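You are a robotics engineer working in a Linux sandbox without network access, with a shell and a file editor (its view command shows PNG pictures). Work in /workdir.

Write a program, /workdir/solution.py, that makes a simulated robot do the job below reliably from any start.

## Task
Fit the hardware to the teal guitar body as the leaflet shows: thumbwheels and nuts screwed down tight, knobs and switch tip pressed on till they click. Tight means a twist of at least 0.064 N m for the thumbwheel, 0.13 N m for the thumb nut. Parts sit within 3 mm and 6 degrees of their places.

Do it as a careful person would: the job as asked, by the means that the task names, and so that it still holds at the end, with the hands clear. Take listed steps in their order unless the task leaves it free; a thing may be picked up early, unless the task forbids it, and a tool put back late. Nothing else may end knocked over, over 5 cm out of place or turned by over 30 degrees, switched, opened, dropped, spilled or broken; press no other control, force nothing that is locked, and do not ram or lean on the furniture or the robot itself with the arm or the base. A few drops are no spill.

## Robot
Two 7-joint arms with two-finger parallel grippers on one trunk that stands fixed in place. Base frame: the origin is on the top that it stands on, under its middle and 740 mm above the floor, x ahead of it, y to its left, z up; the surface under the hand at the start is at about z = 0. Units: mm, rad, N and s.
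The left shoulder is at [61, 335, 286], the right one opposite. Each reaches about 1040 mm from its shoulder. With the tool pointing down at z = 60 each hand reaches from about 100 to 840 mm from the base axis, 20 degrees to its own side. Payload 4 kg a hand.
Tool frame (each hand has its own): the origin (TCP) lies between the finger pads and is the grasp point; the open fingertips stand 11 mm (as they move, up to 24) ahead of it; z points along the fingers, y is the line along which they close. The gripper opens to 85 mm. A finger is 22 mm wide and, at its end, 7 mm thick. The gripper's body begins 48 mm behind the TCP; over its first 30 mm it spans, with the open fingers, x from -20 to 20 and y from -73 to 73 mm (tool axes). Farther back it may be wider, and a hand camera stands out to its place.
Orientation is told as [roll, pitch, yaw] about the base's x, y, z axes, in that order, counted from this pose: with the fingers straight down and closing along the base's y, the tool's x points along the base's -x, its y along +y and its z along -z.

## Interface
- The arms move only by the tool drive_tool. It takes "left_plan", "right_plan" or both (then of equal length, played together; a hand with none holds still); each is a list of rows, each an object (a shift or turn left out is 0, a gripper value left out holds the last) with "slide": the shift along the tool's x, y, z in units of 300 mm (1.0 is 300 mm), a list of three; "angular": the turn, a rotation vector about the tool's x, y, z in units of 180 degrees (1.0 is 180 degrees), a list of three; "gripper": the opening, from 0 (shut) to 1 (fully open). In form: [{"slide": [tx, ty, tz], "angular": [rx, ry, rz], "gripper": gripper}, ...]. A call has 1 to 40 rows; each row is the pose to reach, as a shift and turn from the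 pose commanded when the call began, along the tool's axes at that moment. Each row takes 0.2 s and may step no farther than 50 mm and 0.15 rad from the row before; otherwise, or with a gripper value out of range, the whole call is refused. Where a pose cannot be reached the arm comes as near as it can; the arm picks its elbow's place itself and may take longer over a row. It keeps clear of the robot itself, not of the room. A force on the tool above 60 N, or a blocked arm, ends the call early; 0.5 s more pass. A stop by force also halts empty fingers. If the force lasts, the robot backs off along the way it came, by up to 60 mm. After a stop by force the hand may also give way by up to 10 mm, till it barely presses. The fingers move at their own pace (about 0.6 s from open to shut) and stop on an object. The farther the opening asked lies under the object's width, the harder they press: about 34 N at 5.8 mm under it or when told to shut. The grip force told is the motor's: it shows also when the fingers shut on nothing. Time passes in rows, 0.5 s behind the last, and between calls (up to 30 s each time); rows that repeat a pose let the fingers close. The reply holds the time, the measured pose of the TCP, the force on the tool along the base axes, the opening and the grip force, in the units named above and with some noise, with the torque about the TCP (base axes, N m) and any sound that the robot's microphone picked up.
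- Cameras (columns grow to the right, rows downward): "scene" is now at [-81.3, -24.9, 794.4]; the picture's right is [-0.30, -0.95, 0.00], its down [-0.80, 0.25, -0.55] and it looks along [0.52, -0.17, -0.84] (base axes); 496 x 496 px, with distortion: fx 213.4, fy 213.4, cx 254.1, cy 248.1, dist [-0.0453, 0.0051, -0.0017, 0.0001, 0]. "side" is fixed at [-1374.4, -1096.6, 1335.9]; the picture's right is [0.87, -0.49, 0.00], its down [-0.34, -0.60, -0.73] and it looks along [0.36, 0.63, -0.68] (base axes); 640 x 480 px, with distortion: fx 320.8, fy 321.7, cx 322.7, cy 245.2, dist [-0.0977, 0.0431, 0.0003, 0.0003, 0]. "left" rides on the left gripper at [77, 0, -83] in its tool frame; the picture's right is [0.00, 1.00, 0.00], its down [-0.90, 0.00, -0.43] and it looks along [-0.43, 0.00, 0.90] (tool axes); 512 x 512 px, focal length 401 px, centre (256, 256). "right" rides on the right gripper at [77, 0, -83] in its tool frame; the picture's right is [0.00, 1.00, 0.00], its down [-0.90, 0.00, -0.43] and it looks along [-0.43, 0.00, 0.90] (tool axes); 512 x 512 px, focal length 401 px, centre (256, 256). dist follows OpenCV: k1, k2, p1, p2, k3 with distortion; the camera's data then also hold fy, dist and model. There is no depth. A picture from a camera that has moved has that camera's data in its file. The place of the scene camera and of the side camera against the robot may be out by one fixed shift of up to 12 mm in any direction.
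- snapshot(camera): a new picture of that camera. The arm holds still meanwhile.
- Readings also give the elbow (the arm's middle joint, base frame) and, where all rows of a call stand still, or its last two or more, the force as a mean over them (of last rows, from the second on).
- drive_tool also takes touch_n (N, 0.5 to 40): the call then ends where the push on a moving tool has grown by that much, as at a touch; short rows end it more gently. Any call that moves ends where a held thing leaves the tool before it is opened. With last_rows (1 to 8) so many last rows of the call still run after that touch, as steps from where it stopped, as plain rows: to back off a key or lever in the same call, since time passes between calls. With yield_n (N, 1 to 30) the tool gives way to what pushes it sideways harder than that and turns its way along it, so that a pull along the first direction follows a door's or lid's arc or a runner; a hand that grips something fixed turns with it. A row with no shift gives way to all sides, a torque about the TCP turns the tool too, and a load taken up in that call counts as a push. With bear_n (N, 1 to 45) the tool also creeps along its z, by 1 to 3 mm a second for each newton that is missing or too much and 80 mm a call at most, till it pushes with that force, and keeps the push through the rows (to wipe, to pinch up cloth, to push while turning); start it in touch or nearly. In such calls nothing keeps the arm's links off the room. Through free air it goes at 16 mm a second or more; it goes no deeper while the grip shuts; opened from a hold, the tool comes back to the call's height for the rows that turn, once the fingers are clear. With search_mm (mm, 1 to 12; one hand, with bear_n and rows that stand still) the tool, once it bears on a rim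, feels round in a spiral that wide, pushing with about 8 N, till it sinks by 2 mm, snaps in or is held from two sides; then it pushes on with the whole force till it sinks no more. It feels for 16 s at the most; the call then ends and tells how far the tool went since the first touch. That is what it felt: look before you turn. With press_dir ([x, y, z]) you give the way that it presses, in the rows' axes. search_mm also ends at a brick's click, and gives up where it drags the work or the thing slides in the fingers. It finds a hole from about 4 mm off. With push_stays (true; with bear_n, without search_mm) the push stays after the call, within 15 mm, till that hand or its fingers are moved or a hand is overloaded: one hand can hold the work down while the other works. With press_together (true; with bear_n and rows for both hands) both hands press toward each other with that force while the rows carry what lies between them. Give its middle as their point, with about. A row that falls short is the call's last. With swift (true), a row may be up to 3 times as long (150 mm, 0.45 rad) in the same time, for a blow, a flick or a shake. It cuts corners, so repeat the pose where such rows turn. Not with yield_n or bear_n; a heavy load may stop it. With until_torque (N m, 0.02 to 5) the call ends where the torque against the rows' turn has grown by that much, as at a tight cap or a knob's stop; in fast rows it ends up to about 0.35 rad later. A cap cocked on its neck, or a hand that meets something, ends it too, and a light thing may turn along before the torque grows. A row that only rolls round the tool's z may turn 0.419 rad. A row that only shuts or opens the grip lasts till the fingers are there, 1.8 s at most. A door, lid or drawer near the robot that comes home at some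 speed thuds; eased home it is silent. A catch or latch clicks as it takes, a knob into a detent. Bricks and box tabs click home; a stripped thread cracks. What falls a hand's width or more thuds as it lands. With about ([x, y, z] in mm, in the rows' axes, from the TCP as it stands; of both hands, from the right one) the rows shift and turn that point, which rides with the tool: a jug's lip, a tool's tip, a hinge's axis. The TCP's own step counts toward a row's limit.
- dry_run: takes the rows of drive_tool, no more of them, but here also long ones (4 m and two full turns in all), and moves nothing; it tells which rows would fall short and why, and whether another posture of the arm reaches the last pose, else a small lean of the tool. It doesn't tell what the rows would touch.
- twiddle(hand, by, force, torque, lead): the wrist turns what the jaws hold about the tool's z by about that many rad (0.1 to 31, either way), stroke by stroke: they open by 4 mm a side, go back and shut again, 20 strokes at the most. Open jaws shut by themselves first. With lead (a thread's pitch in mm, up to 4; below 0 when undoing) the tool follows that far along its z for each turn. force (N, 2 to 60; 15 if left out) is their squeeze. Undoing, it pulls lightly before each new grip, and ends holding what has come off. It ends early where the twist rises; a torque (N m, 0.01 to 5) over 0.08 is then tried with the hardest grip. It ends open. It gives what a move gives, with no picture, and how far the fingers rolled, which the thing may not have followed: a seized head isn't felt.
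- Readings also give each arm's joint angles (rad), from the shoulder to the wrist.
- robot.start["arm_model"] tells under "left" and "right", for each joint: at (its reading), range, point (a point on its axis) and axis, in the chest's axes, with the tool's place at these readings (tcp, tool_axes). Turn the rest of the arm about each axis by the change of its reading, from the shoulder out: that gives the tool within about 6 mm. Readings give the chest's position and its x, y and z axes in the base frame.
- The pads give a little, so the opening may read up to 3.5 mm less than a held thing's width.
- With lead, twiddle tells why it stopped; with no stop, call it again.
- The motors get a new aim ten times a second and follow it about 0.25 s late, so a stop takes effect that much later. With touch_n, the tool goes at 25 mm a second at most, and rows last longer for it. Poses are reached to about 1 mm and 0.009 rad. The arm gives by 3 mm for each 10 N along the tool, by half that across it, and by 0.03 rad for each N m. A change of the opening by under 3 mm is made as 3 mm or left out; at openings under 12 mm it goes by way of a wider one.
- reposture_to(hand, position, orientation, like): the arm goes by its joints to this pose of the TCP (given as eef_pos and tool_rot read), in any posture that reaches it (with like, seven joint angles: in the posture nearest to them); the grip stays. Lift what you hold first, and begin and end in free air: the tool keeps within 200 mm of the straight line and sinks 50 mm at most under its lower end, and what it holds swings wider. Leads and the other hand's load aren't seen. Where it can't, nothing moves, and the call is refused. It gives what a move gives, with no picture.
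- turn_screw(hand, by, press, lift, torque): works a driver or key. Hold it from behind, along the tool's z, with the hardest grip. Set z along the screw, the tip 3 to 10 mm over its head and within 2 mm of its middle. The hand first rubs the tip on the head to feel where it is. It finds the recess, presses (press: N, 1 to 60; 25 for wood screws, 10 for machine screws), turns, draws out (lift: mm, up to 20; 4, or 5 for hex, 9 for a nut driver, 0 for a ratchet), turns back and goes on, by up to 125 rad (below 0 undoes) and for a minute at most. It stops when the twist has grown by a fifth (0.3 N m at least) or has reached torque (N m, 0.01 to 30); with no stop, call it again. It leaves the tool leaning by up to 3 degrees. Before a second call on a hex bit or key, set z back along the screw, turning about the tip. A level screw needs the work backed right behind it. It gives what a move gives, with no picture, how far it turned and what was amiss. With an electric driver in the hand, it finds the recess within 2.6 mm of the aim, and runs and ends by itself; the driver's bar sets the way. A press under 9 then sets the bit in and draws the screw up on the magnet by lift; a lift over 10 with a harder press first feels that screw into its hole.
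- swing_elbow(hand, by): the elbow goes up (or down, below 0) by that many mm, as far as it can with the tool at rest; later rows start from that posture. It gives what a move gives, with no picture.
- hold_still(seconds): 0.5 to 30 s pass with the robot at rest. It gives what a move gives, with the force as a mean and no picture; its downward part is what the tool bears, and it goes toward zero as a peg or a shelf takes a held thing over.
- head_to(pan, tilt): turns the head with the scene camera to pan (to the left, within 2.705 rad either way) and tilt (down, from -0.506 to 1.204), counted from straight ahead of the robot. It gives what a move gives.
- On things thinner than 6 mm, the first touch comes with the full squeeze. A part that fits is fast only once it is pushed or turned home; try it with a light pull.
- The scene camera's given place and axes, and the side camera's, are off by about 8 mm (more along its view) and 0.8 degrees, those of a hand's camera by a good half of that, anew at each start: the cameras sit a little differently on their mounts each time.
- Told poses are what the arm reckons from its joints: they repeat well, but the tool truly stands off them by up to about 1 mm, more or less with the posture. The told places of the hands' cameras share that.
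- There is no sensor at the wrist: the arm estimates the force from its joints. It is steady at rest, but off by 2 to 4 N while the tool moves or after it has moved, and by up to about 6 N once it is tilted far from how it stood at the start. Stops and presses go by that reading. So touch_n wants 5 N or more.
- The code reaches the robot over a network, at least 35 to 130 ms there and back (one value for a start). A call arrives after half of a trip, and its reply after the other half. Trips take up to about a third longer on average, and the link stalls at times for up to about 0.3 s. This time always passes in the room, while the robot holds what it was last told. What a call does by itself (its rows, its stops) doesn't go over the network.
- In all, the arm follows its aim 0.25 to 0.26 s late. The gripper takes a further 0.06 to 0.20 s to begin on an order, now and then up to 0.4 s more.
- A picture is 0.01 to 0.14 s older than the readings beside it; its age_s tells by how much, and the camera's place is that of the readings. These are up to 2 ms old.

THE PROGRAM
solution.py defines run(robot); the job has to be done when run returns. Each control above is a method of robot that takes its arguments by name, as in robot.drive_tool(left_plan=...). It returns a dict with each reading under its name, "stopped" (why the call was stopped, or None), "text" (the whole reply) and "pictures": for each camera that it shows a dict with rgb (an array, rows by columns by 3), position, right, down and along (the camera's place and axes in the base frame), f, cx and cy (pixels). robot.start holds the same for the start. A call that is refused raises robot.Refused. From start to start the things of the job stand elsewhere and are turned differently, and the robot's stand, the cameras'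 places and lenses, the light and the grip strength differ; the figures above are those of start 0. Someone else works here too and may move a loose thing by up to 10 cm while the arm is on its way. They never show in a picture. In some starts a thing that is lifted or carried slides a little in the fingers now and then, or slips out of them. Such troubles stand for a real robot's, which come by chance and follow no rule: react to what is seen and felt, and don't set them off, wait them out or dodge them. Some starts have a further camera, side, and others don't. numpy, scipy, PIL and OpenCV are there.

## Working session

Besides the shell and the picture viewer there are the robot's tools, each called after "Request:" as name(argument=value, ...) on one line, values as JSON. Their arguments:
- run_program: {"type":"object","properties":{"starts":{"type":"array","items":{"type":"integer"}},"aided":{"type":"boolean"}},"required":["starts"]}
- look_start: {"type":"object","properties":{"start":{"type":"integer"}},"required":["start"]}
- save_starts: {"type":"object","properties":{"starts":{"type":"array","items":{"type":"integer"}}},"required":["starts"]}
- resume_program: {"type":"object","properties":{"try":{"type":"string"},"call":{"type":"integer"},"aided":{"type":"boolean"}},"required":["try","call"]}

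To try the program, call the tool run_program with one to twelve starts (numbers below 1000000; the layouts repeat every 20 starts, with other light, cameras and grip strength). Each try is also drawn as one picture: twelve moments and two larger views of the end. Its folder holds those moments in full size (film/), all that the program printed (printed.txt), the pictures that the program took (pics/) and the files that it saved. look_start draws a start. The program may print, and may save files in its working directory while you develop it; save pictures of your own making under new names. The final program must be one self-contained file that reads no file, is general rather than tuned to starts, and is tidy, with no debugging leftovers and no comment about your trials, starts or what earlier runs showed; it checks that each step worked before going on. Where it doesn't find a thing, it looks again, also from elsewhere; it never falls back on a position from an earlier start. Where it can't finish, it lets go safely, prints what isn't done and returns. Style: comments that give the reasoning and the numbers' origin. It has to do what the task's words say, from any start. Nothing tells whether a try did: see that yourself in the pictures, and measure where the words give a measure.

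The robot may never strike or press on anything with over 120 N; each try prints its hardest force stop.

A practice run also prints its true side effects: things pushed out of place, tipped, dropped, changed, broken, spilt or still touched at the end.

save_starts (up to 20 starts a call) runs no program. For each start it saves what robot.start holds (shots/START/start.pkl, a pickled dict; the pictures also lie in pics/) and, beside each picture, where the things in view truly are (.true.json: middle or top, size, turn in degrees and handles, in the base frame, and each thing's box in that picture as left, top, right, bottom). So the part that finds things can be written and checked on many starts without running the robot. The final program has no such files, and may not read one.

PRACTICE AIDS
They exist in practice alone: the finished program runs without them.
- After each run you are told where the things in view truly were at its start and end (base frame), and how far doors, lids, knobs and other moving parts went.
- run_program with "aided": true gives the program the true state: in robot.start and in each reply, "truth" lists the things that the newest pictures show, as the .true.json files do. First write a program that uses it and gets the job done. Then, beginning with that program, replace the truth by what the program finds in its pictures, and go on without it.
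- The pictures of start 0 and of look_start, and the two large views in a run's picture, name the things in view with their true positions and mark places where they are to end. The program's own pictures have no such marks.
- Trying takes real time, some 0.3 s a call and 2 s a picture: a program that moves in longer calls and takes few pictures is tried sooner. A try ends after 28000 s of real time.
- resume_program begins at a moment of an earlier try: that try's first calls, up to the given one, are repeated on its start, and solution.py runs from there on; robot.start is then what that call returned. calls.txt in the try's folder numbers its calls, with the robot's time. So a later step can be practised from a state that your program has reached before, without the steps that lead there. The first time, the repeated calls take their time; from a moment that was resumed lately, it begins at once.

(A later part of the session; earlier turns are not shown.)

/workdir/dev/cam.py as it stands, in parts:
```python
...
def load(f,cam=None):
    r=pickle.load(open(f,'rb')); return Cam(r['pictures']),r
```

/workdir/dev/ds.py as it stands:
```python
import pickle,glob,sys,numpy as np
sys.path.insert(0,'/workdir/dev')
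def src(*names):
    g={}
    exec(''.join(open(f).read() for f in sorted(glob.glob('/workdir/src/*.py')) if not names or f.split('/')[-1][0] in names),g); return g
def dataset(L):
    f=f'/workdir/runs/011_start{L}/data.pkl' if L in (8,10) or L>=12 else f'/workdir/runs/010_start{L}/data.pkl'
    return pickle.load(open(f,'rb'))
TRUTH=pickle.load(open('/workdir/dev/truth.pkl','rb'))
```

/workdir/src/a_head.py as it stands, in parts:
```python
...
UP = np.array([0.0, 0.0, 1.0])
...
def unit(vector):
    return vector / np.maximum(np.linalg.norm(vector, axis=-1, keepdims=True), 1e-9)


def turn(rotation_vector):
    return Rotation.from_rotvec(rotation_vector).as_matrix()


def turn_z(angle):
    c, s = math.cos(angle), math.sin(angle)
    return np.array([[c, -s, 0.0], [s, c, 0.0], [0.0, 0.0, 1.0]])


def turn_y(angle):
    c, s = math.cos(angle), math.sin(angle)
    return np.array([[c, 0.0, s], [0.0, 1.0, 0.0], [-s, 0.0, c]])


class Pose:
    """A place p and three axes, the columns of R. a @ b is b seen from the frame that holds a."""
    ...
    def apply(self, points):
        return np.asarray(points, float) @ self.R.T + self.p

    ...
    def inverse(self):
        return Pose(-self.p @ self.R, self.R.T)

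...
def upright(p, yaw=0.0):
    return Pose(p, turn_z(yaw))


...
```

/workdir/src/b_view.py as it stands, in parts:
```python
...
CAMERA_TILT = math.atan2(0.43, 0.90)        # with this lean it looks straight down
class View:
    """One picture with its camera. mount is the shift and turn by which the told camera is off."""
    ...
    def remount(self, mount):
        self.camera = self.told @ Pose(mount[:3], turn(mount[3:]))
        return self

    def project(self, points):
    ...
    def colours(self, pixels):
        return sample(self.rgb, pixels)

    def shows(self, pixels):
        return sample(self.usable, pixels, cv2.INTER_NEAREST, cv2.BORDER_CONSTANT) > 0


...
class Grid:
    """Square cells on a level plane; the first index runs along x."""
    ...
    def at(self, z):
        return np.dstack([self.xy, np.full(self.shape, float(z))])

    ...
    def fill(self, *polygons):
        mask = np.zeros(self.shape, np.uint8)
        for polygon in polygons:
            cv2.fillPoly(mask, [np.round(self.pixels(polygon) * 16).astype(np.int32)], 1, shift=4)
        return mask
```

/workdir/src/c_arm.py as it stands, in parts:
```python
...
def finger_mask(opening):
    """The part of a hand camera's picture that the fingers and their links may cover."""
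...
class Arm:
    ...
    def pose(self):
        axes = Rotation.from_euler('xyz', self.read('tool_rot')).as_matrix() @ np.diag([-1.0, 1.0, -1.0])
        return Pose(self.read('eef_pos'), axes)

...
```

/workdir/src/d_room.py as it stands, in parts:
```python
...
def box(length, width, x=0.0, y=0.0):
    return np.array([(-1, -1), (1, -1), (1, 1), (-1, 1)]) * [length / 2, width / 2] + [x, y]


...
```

View /workdir/dev/v/c.png

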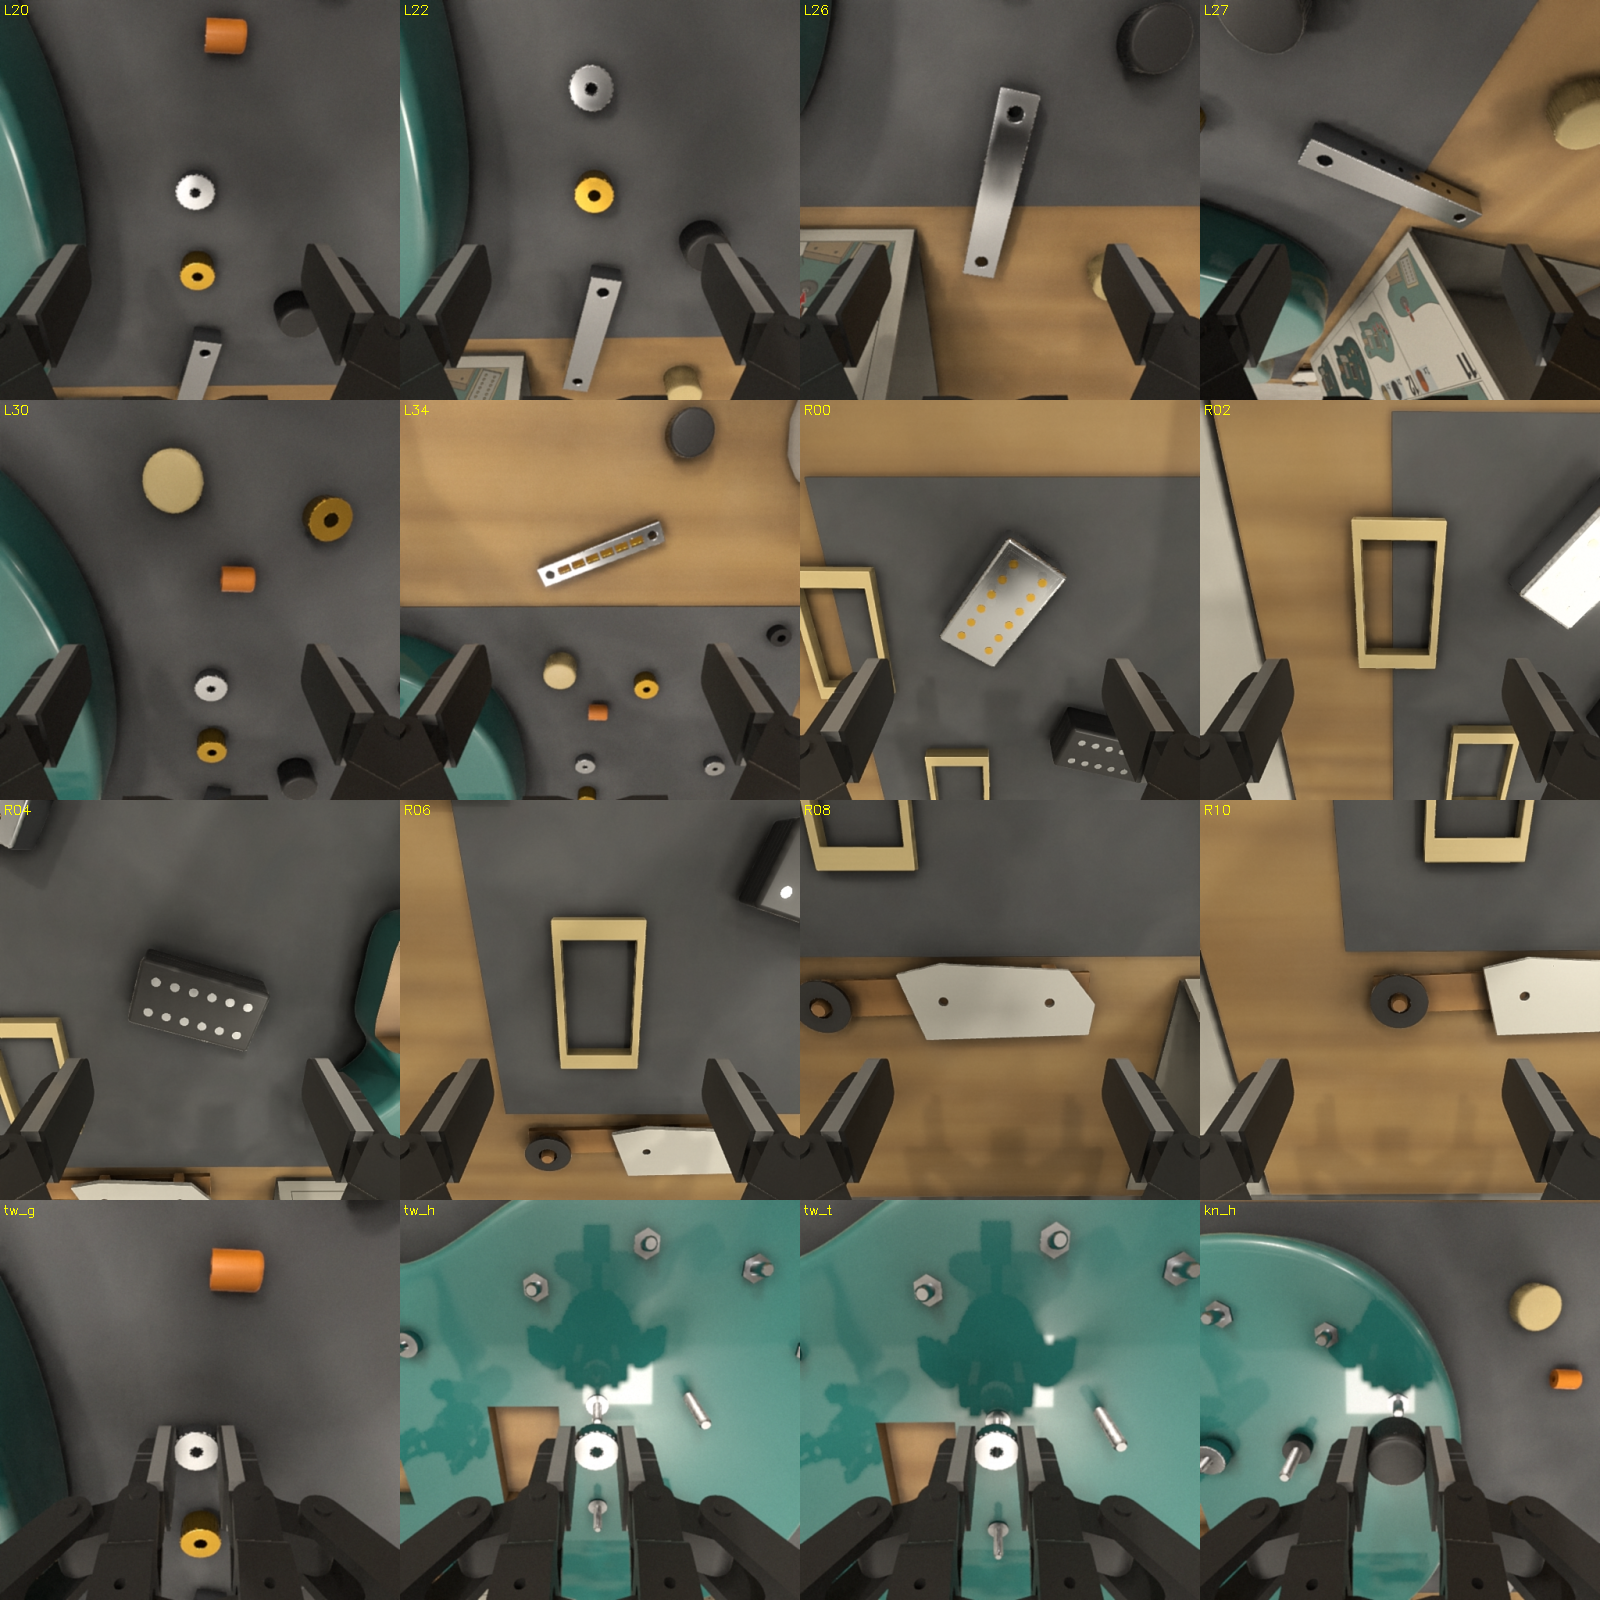

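```bash
cd /workdir && cat > src/e_edges.py <<'E'


# ---------------------------------------------------------------- fitting shapes to edges

class Edges:
    """Points on a thing's edges. A point with an outward vector shows only from that side."""

    def __init__(self, points, tangents, outward):
        self.points, self.tangents, self.outward = points, tangents, outward

    def __add__(self, other):
        return Edges(*map(np.vstack, zip(vars(self).values(), vars(other).values())))

    def moved(self, pose):
        return Edges(pose.apply(self.points), self.tangents @ pose.R.T, self.outward @ pose.R.T)


def rim(polygon, z, foot=False, closed=True, spacing=3.0):
    """The edge round a counter-clockwise polygon at height z. A foot's far side is hidden."""
    points, tangents = [], []
    for a, b in zip(polygon, np.roll(polygon, -1, 0)[:None if closed else -1]):
        count = math.ceil(np.linalg.norm(b - a) / spacing)
        points += [[*(a + (b - a) * (k + 0.5) / count), z] for k in range(count)]
        tangents += [[*unit(b - a), 0.0]] * count
    return Edges(np.array(points), np.array(tangents), np.cross(tangents, UP) * foot)


def contrast(steps):
    return np.linalg.norm(steps, axis=-1)


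def trace(view, edges, reach, strength=contrast):
    """Look across each edge, up to reach pixels, for the strongest step in colour.

    Returns which points are in view, the pixels found, the direction searched and the strengths."""
    pixels = view.project(edges.points)
    along = unit(view.project(edges.points + 0.1 * edges.tangents) - pixels)
    across = along[:, ::-1] * [-1, 1]
    facing = (unit(view.camera.p - edges.points) * edges.outward).sum(1)
    shown = view.shows(pixels) & ((facing > 0.2) | ~edges.outward.any(1))
    pixels, along, across = pixels[shown], along[shown], across[shown]
    offsets = np.arange(-reach - 1, reach + 1.1, 0.25)
    lines = pixels[:, None] + offsets[:, None] * across[:, None]
    profile = sum(view.colours(lines + k * along[:, None]) for k in (-1, 0, 1)) / 3
    steps, offsets = strength(profile[:, 8:] - profile[:, :-8]), offsets[4:-4]
    # Of two edges the nearer is preferred, and a slope at the window's end is no edge.
    peaks = (steps[:, 1:-1] >= steps[:, :-2]) & (steps[:, 1:-1] > steps[:, 2:])
    merit = peaks * steps[:, 1:-1] / (1 + 2 * (offsets[1:-1] / reach) ** 2)
    row, k = np.arange(len(steps)), merit.argmax(1) + 1
    before, best, after = steps[row, k - 1], steps[row, k], steps[row, k + 1]
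    fine = np.clip(0.125 * (before - after) / np.minimum(before - 2 * best + after, -1e-6), -0.2, 0.2)
    return shown, pixels + (offsets[k] + fine)[:, None] * across, across, np.maximum(best, 0) * peaks.any(1)


def fit_edges(scene, spread, reaches, strength=contrast):
    """Find the values x for which scene(x), a list of (view, edges), lies on the pictures' edges.

    spread is how far each value may be expected from 0. Returns x and, for each view, the number
    of points in view and how many of them lie on an edge."""
    spread = np.asarray(spread, float)
    x = np.zeros(len(spread))
    for reach in reaches:
        traced = [trace(view, edges, reach, strength) for view, edges in scene(x)]

        def misses(values):
            return np.concatenate([((view.project(edges.points[shown]) - pixels) * across).sum(1)
                                   for (view, edges), (shown, pixels, across, _) in zip(scene(values), traced)])

        miss = misses(x)
        slopes = np.stack([misses(x + step) - miss for step in np.diag(spread) * 1e-3], 1) * 1e3
        clear = clearness(np.concatenate([t[3] for t in traced]))
        # Cauchy weights; the fit is linear enough to keep one set of slopes while they settle.
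        step = np.zeros(len(x))
        for scale in (reach, reach / 2, reach / 4, reach / 4, reach / 4):
            weights = clear / (scale ** 2 + (miss + slopes @ step) ** 2)
            step = -np.linalg.solve(slopes.T * weights @ slopes + np.eye(len(x)), slopes.T * weights @ miss + x / spread)
        x = x + step * spread
    on_edge = clear * np.exp(-(miss + slopes @ step) ** 2 / 2)
    counts = [len(t[3]) for t in traced]
    return x, np.array(counts), np.array([part.sum() for part in np.split(on_edge, np.cumsum(counts)[:-1])])


def clearness(strength):
    """0 to 1. The pictures' grain makes steps of up to about 8 of 255 levels."""
    return strength ** 4 / (strength ** 4 + 12.0 ** 4)
E
cat > src/f_body.py <<'E'


# ---------------------------------------------------------------- the guitar body

# The body's frame: the origin is the middle of the bridge pickup's cavity on the top face, x points
# to the neck. All sizes were measured in the hand cameras' pictures.
BODY_TOP = 46.0
OUTLINE = np.array([
    (-187, 0), (-182, 55), (-165, 98), (-135, 132), (-100, 148), (-70, 151), (-35, 141), (5, 119), (35, 107),
    (65, 105), (110, 114), (160, 125), (190, 117), (212, 88), (205, 70), (188, 50), (190, 27), (190, -30),
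    (160, -35), (146, -50), (155, -68), (178, -82), (182, -98), (165, -112), (120, -112), (65, -105),
    (30, -111), (-10, -132), (-45, -148), (-80, -152), (-120, -141), (-160, -106), (-181, -58)], float)
CAVITIES = [box(39.3, 71.2), box(39.3, 71.2, 97)]
NECK_POCKET = box(50, 53.7, 153.1)
POCKET_EDGES = rim(np.roll(NECK_POCKET, 2, 0), 0, closed=False)     # it is open towards the neck
RECESS_EDGES = rim(CAVITIES[0], 0) + rim(CAVITIES[1], 0) + POCKET_EDGES


def wood_to_teal(steps):
    return steps @ [-1.0, 1.0, 1.0]


def spot_body(view, grid, yaws):
    """Match the outline to the picture's teal. Returns the score (about 1 for the body) and the pose."""
    pixels = view.project(grid.at(BODY_TOP))
    red, green, blue = np.moveaxis(view.colours(pixels), -1, 0)
    teal = (green > 1.15 * red + 3) & (blue > 1.03 * red)
    # The varnish mirrors the lamps, so white counts neither for nor against.
    glare = np.minimum(red, blue) > (np.median(green[teal]) if teal.any() else 255)
    evidence = (np.where(teal, 1.0, np.where(glare, 0.0, -1.0)) * view.shows(pixels)).astype(np.float32)
    patch = Grid((-260, -260), (260 + grid.cell / 2,) * 2, grid.cell)
    border = np.ones((int(40 / grid.cell) | 1,) * 2)
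    matches = []
    for yaw in yaws:
        outline, *recesses = [polygon @ turn_z(yaw)[:2, :2].T for polygon in [OUTLINE, NECK_POCKET] + CAVITIES]
        inside = patch.fill(outline)
        template = (1.5 * inside - 0.5 * cv2.dilate(inside, border) - 4.0 * patch.fill(*recesses)) / inside.sum()
        scores = cv2.filter2D(evidence, -1, template.astype(np.float32), borderType=cv2.BORDER_CONSTANT)
        matches.append((scores.max(), upright([*grid.xy.reshape(-1, 2)[scores.argmax()], BODY_TOP], yaw)))
    return max(matches, key=lambda match: match[0])


def respot_body(view, body, reach):
    grid = Grid(body.p[:2] - 260 - reach, body.p[:2] + 260 + reach, 3)
    return spot_body(view, grid, body.yaw + np.radians(np.arange(-30, 31, 2)))


def nudged(pose, x):
    """The pose shifted by x[:3], turned about the vertical by x[3] and tilted by x[4:6], if given."""
    return Pose(pose.p + x[:3], turn([*x[4:6], x[3]] if len(x) > 4 else [0, 0, x[3]]) @ pose.R)


def calibrate(views, body):
    """Fit the camera's mount and the body's pose to the recesses' edges, seen from all round.

    Returns both, and the share of the edges that were found where the fit puts them."""
    def scene(x):
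        edges = RECESS_EDGES.moved(nudged(body, x[6:]))
        return [(view.remount(x[:6]), edges) for view in views]

    spread = [6, 6, 8, 0.012, 0.012, 0.012, 10, 10, 3, 0.05]
    x, shown, found = fit_edges(scene, spread, (25, 20, 12, 8, 4, 3, 2), wood_to_teal)
    scene(x)
    return x[:6], nudged(body, x[6:]), found.sum() / max(shown.sum(), 1)
E
cat > dev/t_cal.py <<'E'
import sys,time;sys.path.insert(0,'/workdir/dev')
from ds import *
globals().update(src())
np.set_printoptions(suppress=True,linewidth=200,precision=2)
out={}
for L in range(20):
    d=dataset(L); b0=upright(*d['body'])
    for a in ('left','right'):
        t=time.time()
        V=[View(x['pic'],None,finger_mask(85)) for x in d['data'] if x['arm']==a and x['tag']=='calib']
        if len(V)<2: print(L,a,len(V)); continue
        S=[respot_body(v,b0,40) for v in V[:3]]
        sc,b1=max(S,key=lambda s:s[0])
        m,b,sh=calibrate(V,b1); out[L,a]=(m,b.p,b.yaw)
        m2,b2,_=calibrate(V[::2],b1)
        print(L,a,len(V),'%.2f'%sc,(b1.p-b.p)[:2],m[:3],np.degrees(m[3:]),b.p,'%.2f'%np.degrees(b.yaw),'%.2f'%sh,'half',(m2-m)[:3],b2.p-b.p,'%.1fs'%(time.time()-t))
pickle.dump(out,open('dev/cal.pkl','wb'))
E
python3 dev/t_cal.py
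```

```text
0 left 7 0.55 [ 2.6  -5.15] [ 0.41  3.09 -6.41] [-0.51  0.49 -0.07] [348.4  -88.85  45.59] -89.78 0.95 half [ 0.13  0.65 -0.98] [0.17 0.08 0.98] 0.6s
0 right 0
1 left 7 0.57 [2.42 0.49] [-1.91 -2.21 -2.08] [-0.04  0.36 -0.38] [348.58 -88.49  46.04] -89.93 0.97 half [-0.03  0.13  0.01] [0.2  0.   0.04] 0.6s
1 right 0
2 left 7 0.59 [ 2.99 -3.94] [-1.    2.33 -3.34] [-0.18  0.24 -0.43] [349.01  11.94  45.76] -89.63 0.97 half [-0.06 -0.44  1.04] [-0.05  0.03 -1.17] 0.6s
2 right 7 0.59 [ 0.08 -5.08] [ 2.25  1.46 -2.17] [-0.51 -0.26  0.43] [348.92  13.08  45.89] -90.44 0.96 half [ 0.36  0.44 -1.04] [0.29 0.   1.18] 0.5s
3 left 7 0.65 [-0.65  2.93] [-2.18 -2.73  5.92] [-0.33  0.14 -0.31] [349.65  12.07  45.54] -89.80 0.96 half [ 0.31  0.22 -0.56] [0.16 0.04 0.53] 0.5s
3 right 7 0.62 [2.86 6.  ] [ 4.53  4.41 -8.65] [0.15 0.28 0.35] [349.14  12.    46.42] -90.17 0.92 half [-0.95 -0.59  1.42] [-0.62  0.18 -1.76] 0.6s
4 left 7 0.60 [ 0.09 -0.01] [ 0.27  0.02 -0.05] [-0.07  0.17  0.42] [349.91 -87.99  45.4 ] -90.48 0.94 half [-0.44 -0.71  1.06] [-0.48 -0.14 -1.11] 0.6s
4 right 0
5 left 7 0.63 [-1.03 -0.58] [ 3.74 -1.89  0.21] [-0.48 -0.21  1.87] [351.03  12.58  45.45] -92.24 0.82 half [-3.17  1.07 -1.67] [-2.18 -0.07  1.69] 0.6s
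5 right 7 0.62 [ 3.41 -0.13] [-0.7   3.86 -6.88] [ 0.23  0.3  -0.13] [349.59  12.13  46.13] -90.38 0.97 half [-0.34 -1.59  3.08] [-0.25 -0.04 -3.31] 0.6s
6 left 7 0.63 [-5.25  2.68] [-8.68  0.18 -0.84] [-0.13  0.29 -0.13] [349.25 -87.68  45.81] -89.82 0.95 half [ 0.17  0.49 -0.96] [0.17 0.04 1.1 ] 0.5s
6 right 7 0.64 [4.01 0.21] [ 2.47 -0.95 -0.68] [-0.49 -0.25 -0.17] [348.99 -88.21  46.32] -90.12 0.96 half [ 0.36 -1.49  3.29] [ 0.13  0.   -3.69] 0.6s
7 left 5 0.64 [2.34 1.17] [-0.42  1.27  2.03] [0.09 0.47 0.07] [ 348.66 -386.17   45.81] -90.29 0.97 half [-0.59 -0.26  0.15] [-0.28  0.05 -0.1 ] 0.5s
7 right 7 0.59 [ 5.31 -0.63] [ 5.24 -1.08 -6.68] [-0.05 -0.15 -0.25] [ 348.69 -387.37   46.23] -90.08 0.93 half [ 0.28 -0.97  1.5 ] [ 0.16 -0.07 -1.51] 0.6s
8 left 7 0.55 [2.48 0.95] [ 0.17 -0.06 -5.78] [ 0.28 -0.18  0.26] [350.52 -87.95  45.6 ] -89.90 0.94 half [ 0.4   2.86 -5.85] [0.08 0.11 6.35] 0.6s
8 right 7 0.59 [ 0.87 -2.26] [ 3.52  0.11 -2.37] [-0.1  -0.24  0.11] [349.13 -87.74  45.85] -90.09 0.96 half [ 0.06  0.1  -0.18] [0.25 0.01 0.23] 0.5s
9 left 7 0.64 [ 2.96 -0.36] [ 0.61 -2.22 -0.6 ] [-0.4  -0.29 -0.7 ] [348.04  10.36  46.06] -89.39 0.93 half [ 0.58  1.27 -2.36] [0.59 0.24 2.38] 0.6s
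9 right 7 0.62 [-0.9   1.38] [-0.42 -1.45  3.32] [-0.34 -0.14 -0.2 ] [348.9   11.62  46.69] -89.90 0.97 half [ 0.16 -0.45  0.75] [ 0.12  0.01 -0.74] 0.5s
10 left 7 0.59 [0.72 6.34] [-2.94 -3.78 -3.27] [0.   0.19 0.78] [ 300.28 -138.34   45.11] -90.61 0.93 half [-0.73 -1.04  1.87] [-0.5   0.03 -2.18] 0.5s
10 right 0
11 left 7 0.61 [ 0.94 -2.84] [ 0.27  2.26 -2.6 ] [-0.21 -0.33 -0.18] [349.06 -38.16  46.09] -89.57 0.96 half [-0.43 -2.54  5.21] [-0.25 -0.05 -5.82] 0.6s
11 right 7 0.59 [3.89 3.12] [ 2.93 -0.48 -5.98] [-0.03  0.02  0.09] [349.11 -38.12  46.26] -90.24 0.97 half [ 0.14 -0.15  0.22] [ 0.17 -0.01 -0.17] 0.5s
12 left 7 0.56 [-7.43  1.28] [-4.4   0.72  0.61] [-0.86 -0.1   0.1 ] [ 298.43 -238.28   44.87] -90.38 0.97 half [-0.16 -0.08  0.01] [-0.12  0.01  0.03] 0.6s
12 right 0
13 left 7 0.58 [ 2.65 -4.17] [ 1.15  1.37 -6.8 ] [-0.91  0.43 -0.19] [ 349.35 -186.83   45.94] -89.91 0.97 half [-0.06 -0.73  1.43] [-0.   -0.01 -1.59] 0.6s
13 right 7 0.65 [0.07 3.37] [ 0.87 -0.99  1.87] [0.16 0.37 0.32] [ 348.93 -188.37   46.56] -90.12 0.95 half [ 0.02 -0.43  0.9 ] [ 0.03  0.02 -0.96] 0.6s
14 left 7 0.54 [-2.25  4.44] [-4.67  0.98 -1.93] [-0.46 -0.   -0.41] [ 300.25 -238.44   46.02] -89.66 0.96 half [ 0.33  0.66 -0.73] [0.28 0.   0.8 ] 0.5s
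14 right 0
15 left 7 0.58 [-0.03 -3.97] [ 0.79  0.71 -1.85] [-0.46 -0.1  -0.17] [349.03  11.97  45.78] -90.13 0.97 half [ 0.31  1.29 -2.79] [0.18 0.03 3.1 ] 0.6s
15 right 7 0.60 [ 5.87 -0.96] [4.15 5.81 5.94] [0.55 0.44 0.71] [349.13  11.96  45.36] -90.14 0.97 half [-0.51  0.95 -2.13] [-0.37 -0.02  2.3 ] 0.6s
16 left 7 0.63 [-3.52 -4.21] [-2.09  4.65  2.03] [-0.53 -0.16 -0.13] [348.52  11.21  45.94] -89.77 0.97 half [-0.32 -0.69  1.55] [-0.07 -0.08 -1.69] 0.6s
16 right 7 0.60 [-0.63  4.17] [ 2.19 -5.13 -3.3 ] [-0.16  0.19 -0.38] [348.63  11.83  46.58] -89.68 0.98 half [-0.14 -0.8   1.62] [-0.09 -0.05 -1.66] 0.5s
17 left 7 0.65 [-2.63  3.79] [-2.34 -1.33  6.56] [-0.02  0.17  0.82] [348.63 112.21  45.64] -90.52 0.96 half [-0.69 -0.23  0.63] [-0.49  0.06 -0.74] 0.5s
17 right 7 0.65 [6.22 0.83] [-0.53  6.29 -4.14] [ 0.34  0.28 -0.38] [348.78 112.17  45.79] -89.69 0.95 half [-0.44  0.92 -2.06] [-0.14  0.05  2.23] 0.6s
18 left 7 0.60 [ 5.35 -1.08] [4.33 1.02 6.89] [ 0.01  0.24 -0.32] [347.65 -87.92  45.6 ] -89.57 0.96 half [ 0.37  0.05 -0.29] [0.43 0.1  0.37] 0.6s
18 right 7 0.58 [-1.56 -0.71] [-0.56  0.49 -4.66] [-0.11  0.08  0.08] [348.56 -88.29  46.69] -89.93 0.96 half [ 0.59 -1.18  2.52] [ 0.55  0.12 -2.77] 0.6s
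19 left 7 0.66 [ 5.21 -7.19] [6.77 4.18 3.82] [-0.27  0.26  0.69] [299.79  63.19  45.89] -90.76 0.95 half [-0.42 -0.   -0.07] [-0.27 -0.16  0.05] 0.5s
19 right 7 0.60 [-2.08  0.08] [-3.76 -0.67 -3.13] [ 0.23  0.59 -0.39] [298.08  61.92  45.96] -89.22 0.96 half [-0.46 -0.46  0.91] [-0.25 -0.03 -0.93] 0.5s
```

```bash
cd /workdir && sed -i 's/(25, 20, 12, 8, 4, 3, 2)/(25, 25, 20, 16, 12, 12, 8, 6, 4, 3, 2)/' src/f_body.py && python3 dev/t_cal.py | awk '{print}' | cut -c1-110 | grep -E '^(5|10|12) ' ; cat > dev/t1.py <<'E'
import sys;sys.path.insert(0,'/workdir/dev')
from ds import *; from mont import *
globals().update(src())
x=np.load('dev/ba1.npy')
def tile(v,c,z,yaw,hw,hh,res):
    A,B=np.meshgrid(np.arange(-hw,hw,res),np.arange(hh,-hh,-res))
    t=v.colours(v.project(upright([*c,z],np.radians(yaw)).apply(np.dstack([A,B,0*A]))))[...,::-1]
    t=(255*(t/255.)**.7).astype(np.uint8).copy();o=t.copy()
    for a in range(-int(hw)//10*10,int(hw)+1,10): cv2.line(o,(int((a+hw)/res),0),(int((a+hw)/res),2000),(0,255,255) if a else (0,0,255),1)
    for a in range(-int(hh)//10*10,int(hh)+1,10): cv2.line(o,(0,int((hh-a)/res)),(2000,int((hh-a)/res)),(0,255,255) if a else (0,0,255),1)
    return cv2.addWeighted(t,.75,o,.25,0)
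for t in TRUTH[0]: print(t['name'],t['centre'],t['yaw'])
V=lambda f:View(pickle.load(open(f'runs/003_start0/{f}.pkl','rb'))['pictures'])
v=V('R04');r=v.camera.R@np.array([(255-256)/401,(262-256)/401,1]);c=v.camera.p+r*(24-v.camera.p[2])/r[2];print(c)
w=V('R00');r=w.camera.R@np.array([(260-256)/401,(262-256)/401,1]);c2=w.camera.p+r*(24-w.camera.p[2])/r[2];print(c2)
E
python3 dev/t1.py
```

```text
5 left 7 0.63 [-1.03 -0.58] [ 3.74 -1.89  0.21] [-0.48 -0.21  1.87] [351.03  12.58  45.45] -92.24 0.82 half [-
5 right 7 0.62 [ 3.41 -0.13] [-0.7   3.86 -6.88] [ 0.23  0.3  -0.13] [349.59  12.13  46.13] -90.38 0.97 half [
10 left 7 0.59 [0.72 6.34] [-2.94 -3.79 -3.27] [0.   0.19 0.78] [ 300.28 -138.34   45.11] -90.61 0.93 half [-0
10 right 0
12 left 7 0.56 [-7.43  1.28] [-4.4   0.72  0.61] [-0.86 -0.1   0.1 ] [ 298.43 -238.28   44.87] -90.38 0.97 hal
12 right 0
tailpiece spacer [461.0, 319.0, 6.0] -39.0
guitar bridge [140.0, 172.0, 7.0] 22.0
tailpiece [505.0, 156.0, 8.0] -102.0
neck pickup [247.0, -450.0, 13.0] 56.0
pickup ring [276.0, -547.0, 6.0] -90.0
bridge pickup [363.0, -374.0, 13.0] -17.0
pickup ring [425.0, -483.0, 6.0] 90.0
pickguard [540.0, -419.0, 14.0] -88.0
switch ring [543.0, -520.0, 14.0] -88.0
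thumbwheel [352.0, 159.0, 6.0] -35.0
thumbwheel [357.0, 286.0, 6.0] 158.0
thumb nut [252.0, 211.0, 8.0] -153.0
thumb nut [402.0, 160.0, 8.0] -138.0
volume knob [236.0, 141.0, 10.0] 156.0
volume knob [561.0, 224.0, 8.0] 147.0
tone knob [67.0, 224.0, 8.0] 11.0
[ 361.33430221 -374.29327741   24.        ]
[ 245.3456569  -449.64545154   24.        ]
```

```bash
cd /workdir && cat > dev/t2.py <<'E'
import sys;sys.path.insert(0,'/workdir/dev')
from ds import *; from mont import *
globals().update(src())
np.set_printoptions(suppress=True,linewidth=200,precision=2)
C=pickle.load(open('dev/cal.pkl','rb'))
for L,a in ((5,'left'),(10,'left'),(19,'right'),(1,'left')):
    d=dataset(L);m,p,y=C[L,a];b=upright(p,y);print(L,a)
    for x in d['data']:
        if x['arm']==a and x['tag']=='calib':
            v=View(x['pic'],m,finger_mask(85))
            r,n,f=fit_edges(lambda q:[(v,RECESS_EDGES.moved(nudged(b,q)))],[3,3,3,.05],(8,4,2),wood_to_teal)
            print('  ',x['p'].round(),'lean %.2f'%np.arccos(-x['R'][2,2]),'age',x['pic'].get('age_s'),r[:3],'%.2f'%np.degrees(r[3]),n,(f/n))
E
python3 dev/t2.py; grep -n "left t" runs/010_start5/log.txt | cut -c1-200 | sed -n 8,15p
```

```text
5 left
   [323. -53. 132.] lean 0.00 age 0.071 [ 1.12 -0.39  0.5 ] -0.28 [186] [0.94]
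   [356. -33. 166.] lean 0.50 age 0.072 [-0.04  0.   -0.25] -0.03 [204] [0.99]
   [352. -59. 107.] lean 0.00 age 0.092 [-0.03  0.07  0.09] 0.01 [196] [0.94]
   [358. -51. 137.] lean 0.25 age 0.099 [ 0.03 -0.07 -0.17] -0.02 [193] [0.99]
   [402. -58. 166.] lean 0.00 age 0.1 [-0.01  0.95 -0.1 ] -0.05 [194] [0.96]
   [338. -45. 136.] lean 0.50 age 0.074 [-0.06 -0.47 -0.73] -0.09 [160] [0.95]
   [365. -24. 123.] lean 0.00 age 0.082 [ 0.13  0.09 -0.17] -0.04 [204] [0.98]
10 left
   [ 268. -181.  132.] lean 0.00 age 0.032 [ 0.17 -0.19  0.04] -0.03 [158] [0.97]
   [ 304. -170.  166.] lean 0.50 age 0.029 [-0.05  0.16  0.03] 0.01 [204] [0.97]
   [ 293. -194.  106.] lean 0.00 age 0.042 [-0.14  0.03 -0.03] 0.06 [191] [0.95]
   [ 302. -187.  137.] lean 0.25 age 0.017 [-0.06 -0.21  0.14] -0.01 [204] [0.96]
   [ 342. -206.  165.] lean 0.00 age 0.016 [ 0.09  0.24 -0.22] -0.03 [204] [0.97]
   [ 283. -180.  136.] lean 0.50 age 0.015 [ 0.06 -0.2   0.33] 0.06 [157] [0.95]
   [ 315. -162.  124.] lean 0.00 age 0.037 [-0.08  0.09 -0.12] -0.06 [166] [0.99]
19 right
   [338. -22. 130.] lean 0.00 age 0.109 [0.08 0.06 0.05] 0.01 [204] [0.99]
   [310.   4. 164.] lean 0.50 age 0.105 [ 0.13 -0.06  0.01] -0.05 [176] [0.98]
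   [336.   7. 105.] lean 0.01 age 0.087 [-0.14  0.04  0.1 ] 0.06 [139] [0.98]
   [328.  10. 135.] lean 0.25 age 0.092 [ 0.31 -0.15  0.02] -0.04 [185] [0.98]
   [323.  55. 164.] lean 0.00 age 0.086 [-0.11 -0.07 -0.24] -0.04 [204] [0.98]
   [326.  -9. 136.] lean 0.50 age 0.106 [-0.05 -0.05 -0.13] -0.05 [183] [0.98]
   [298.  12. 124.] lean 0.00 age 0.091 [-0.07  0.08  0.07] -0.00 [177] [0.99]
1 left
   [ 333. -168.  132.] lean 0.00 age 0.049 [-0.2   0.05  0.09] 0.10 [182] [0.98]
   [ 369. -149.  166.] lean 0.50 age 0.046 [-0.1  -0.07  0.23] 0.02 [190] [0.99]
   [ 362. -174.  106.] lean 0.00 age 0.043 [-0.03 -0.01 -0.1 ] 0.01 [204] [0.95]
   [ 366. -167.  137.] lean 0.25 age 0.042 [0.06 0.03 0.01] 0.01 [204] [0.99]
   [ 412. -174.  166.] lean 0.00 age 0.039 [-0.05 -0.02 -0.14] -0.04 [179] [0.98]
   [ 347. -160.  136.] lean 0.50 age 0.037 [-0.06  0.12 -0.24] -0.03 [163] [0.99]
   [ 379. -143.  124.] lean 0.00 age 0.024 [ 0.33 -0.    0.28] -0.10 [195] [0.98]grep: runs/010_start5/log.txt: No such file or directory
```

```bash
cd /workdir && cat > dev/t3.py <<'E'
import sys;sys.path.insert(0,'/workdir/dev')
from ds import *; from mont import *
globals().update(src())
np.set_printoptions(suppress=True,linewidth=200,precision=2)
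for L,a in ((5,'left'),(10,'left'),(19,'right'),(1,'left')):
    d=dataset(L);print(L,a)
    for x in d['data']:
        if x['arm']==a and x['tag']=='calib':
            v=View(x['pic']); rel=Pose(x['p'],x['R']).inverse()@v.told
            print('  ',rel.p,np.degrees(Rotation.from_matrix((turn_y(-CAMERA_TILT)@turn_z(math.pi/2)).T@rel.R).as_rotvec()), x['pic']['position'],x['pic']['right'])
E
python3 dev/t3.py | head -24; ls runs/010_start5; grep "left t" runs/010_start5/printed.txt | cut -c1-220 | sed -n 8,15p
```

```text
5 left
   [ 76.4   -0.19 -83.22] [ 0.13 -0.    0.06] [248.9 -72.4 215.4] [-0.26  0.97  0.  ]
   [ 76.7   -0.44 -82.6 ] [0.05 0.01 0.06] [349.4 -59.8 275.6] [-0.96  0.26  0.  ]
   [ 76.96  -0.59 -82.85] [ 0.02 -0.05  0.08] [ 351.9 -136.2  189.8] [-1.    0.01 -0.  ]
   [ 77.42  -0.31 -82.61] [-0.04 -0.06  0.1 ] [396.8 -89.  236.1] [-0.71 -0.71 -0.  ]
   [ 77.21  -0.06 -83.15] [ 0.03 -0.02  0.18] [476.8 -77.9 248.5] [-0.26 -0.97  0.  ]
   [ 76.89  -0.12 -82.57] [-0.    0.01  0.05] [365.8 -45.2 245.8] [-0.01 -1.   -0.  ]
   [ 77.08   0.15 -82.9 ] [ 0.08 -0.03  0.11] [403.7  42.8 206. ] [ 0.87 -0.5  -0.  ]
10 left
   [ 77.2   -0.16 -82.7 ] [ 0.05 -0.03  0.04] [ 190.3 -180.9  214.4] [-0.  1. -0.]
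   [ 76.67   0.72 -82.92] [-0.   -0.05  0.04] [ 289.6 -193.5  275. ] [-0.87  0.5  -0.  ]
   [ 77.3    0.4  -82.56] [ 0.04  0.   -0.01] [ 272.4 -268.5  188.9] [-0.97  0.26 -0.  ]
   [ 76.81   0.87 -82.72] [ 0.01 -0.06 -0.07] [ 327.6 -234.3  235.9] [-0.87 -0.5  -0.01]
   [ 76.62   0.26 -82.95] [ 0.03 -0.   -0.07] [ 407.9 -244.9  248.3] [-0.5  -0.87 -0.  ]
   [ 76.22   0.4  -82.93] [ 0.09 -0.04  0.04] [ 309.5 -180.5  245. ] [ 0. -1. -0.]
   [ 76.34   0.03 -82.55] [ 0.08 -0.06  0.02] [ 369.  -108.3  205.9] [ 0.71 -0.71  0.  ]
19 right
   [ 76.74  -0.1  -83.2 ] [-0.03  0.02 -0.  ] [375.8 -88.9 212.8] [-0.87 -0.5   0.  ]
   [ 76.69  -0.18 -82.86] [ 0.04 -0.08 -0.01] [338.4   4.8 273.7] [-0. -1.  0.]
   [ 76.72  -0.03 -83.5 ] [ 0.09 -0.03  0.05] [410.1  26.9 188.4] [ 0.25 -0.97  0.  ]
   [ 77.05   0.29 -82.88] [ 0.01 -0.03  0.03] [366.8  48.2 234.4] [ 0.71 -0.71 -0.  ]
   [ 77.   -0.6 -82.8] [ 0.06 -0.02 -0.02] [322.6 131.9 246.5] [ 1.   -0.01 -0.  ]
   [ 76.81  -0.45 -83.06] [0.08 0.08 0.01] [318.7  18.3 245.6] [ 0.96  0.27 -0.  ]
   [ 77.04  -0.05 -83.2 ] [ 0.07 -0.    0.06] [223.8  32.1 206.7] [ 0.26  0.97 -0.  ]
calls.txt
data.pkl
film
film.png
pics
printed.txt
solution.py
left t 36.7 rows 15 stop None p [323. -53. 132.] J [ 1.28  0.58  0.47  1.72 -0.32  0.92  2.21] vs [0.97 0.56 0.   1.71 0.   0.87 1.91] elbow off [-53. -39.  -8.] err [0.449 0.002]
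left t 40.2 rows 9 stop None p [355. -33. 166.] J [ 0.93  0.48  0.48  1.94 -0.95  0.91  1.99] vs [0.58 0.45 0.   1.93 0.   0.74 1.25] elbow off [-31. -52.  -6.] err [0.786 0.005]
left t 42.8 rows 5 stop None p [352. -59. 107.] J [ 1.41  0.75  0.8   1.68 -0.62  0.99  1.18] vs [0.93 0.64 0.   1.66 0.   0.85 0.64] elbow off [-98. -83. -32.] err [0.651 0.004]
left t 45.8 rows 7 stop None p [358. -51. 137.] J [ 1.61  0.64  1.03  1.93 -0.86  0.75  0.65] vs [ 0.93  0.47  0.    1.91  0.    0.52 -0.14] elbow off [-116. -105.  -43.] err [0.461 0.002]
left t 48.4 rows 5 stop None p [402. -58. 166.] J [ 1.44  0.84  1.14  1.49 -0.78  1.31  0.03] vs [ 0.85  0.62  0.    1.47  0.    1.06 -0.59] elbow off [-112. -131.  -68.] err [0.256 0.003]
left t 51.9 rows 5 stop None p [337. -45. 136.] J [ 1.96  0.74  1.12  2.   -0.44  0.53 -0.7 ] vs [ 1.24  0.5   0.    1.97  0.    0.66 -1.24] elbow off [-168.  -77.  -62.] err [0.774 0.005]
left t 55.3 rows 9 stop None p [365. -23. 123.] J [ 1.5   0.8   1.08  1.73 -0.78  1.11 -1.22] vs [ 0.86  0.58  0.    1.71  0.    0.85 -1.91] elbow off [-119. -129.  -62.] err [0.601 0.006]
left t 61.9 rows 25 stop None p [273. 749. 330.] J [-0.47  0.52  1.09  1.33 -0.46  1.56  0.41] vs [-1.1   0.39  0.    1.3   0.    1.45 -0.  ] elbow off [116. -36. -28.] err [0.851 0.002]
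```

```bash
cd /workdir && cat > dev/t4.py <<'E'
import sys;sys.path.insert(0,'/workdir/dev')
from ds import *; from mont import *
globals().update(src())
x=np.load('dev/ba1.npy')
def tile(v,c,z,yaw,hw,hh,res):
    A,B=np.meshgrid(np.arange(-hw,hw,res),np.arange(hh,-hh,-res))
    t=v.colours(v.project(upright([*c,z],np.radians(yaw)).apply(np.dstack([A,B,0*A]))))[...,::-1]
    t=(255*(t/255.)**.7).astype(np.uint8).copy();o=t.copy()
    for a in range(-int(hw)//10*10,int(hw)+1,10): cv2.line(o,(int((a+hw)/res),0),(int((a+hw)/res),2000),(0,255,255) if a else (0,0,255),1)
    for a in range(-int(hh)//10*10,int(hh)+1,10): cv2.line(o,(0,int((hh-a)/res)),(2000,int((hh-a)/res)),(0,255,255) if a else (0,0,255),1)
    return cv2.addWeighted(t,.75,o,.25,0)
V=lambda f,m=None:View(pickle.load(open(f'runs/003_start0/{f}.pkl','rb'))['pictures'],m)
m=np.load('dev/ba0.npy')[:6]
T=[tile(V('R04'),(361.3,-374.3),24,73,42,25,.11),tile(V('R00'),(245.3,-449.6),24,146,42,25,.11),tile(V('L34',m),(140,172),13,112,54,14,.14),tile(V('L26',m),(505,156),14,-12,54,14,.14),tile(V('L35',m),(140,172),13,112,54,14,.14),tile(V('L27',m),(505,156),14,-12,54,14,.14)]
im=np.vstack([np.hstack([cv2.resize(a,(770,a.shape[0])),cv2.resize(b,(770,b.shape[0]))]) for a,b in zip(T[::2],T[1::2])]);cv2.imwrite('dev/v/a.png',im)
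E
python3 dev/t4.py
```

```text
(no output)
```

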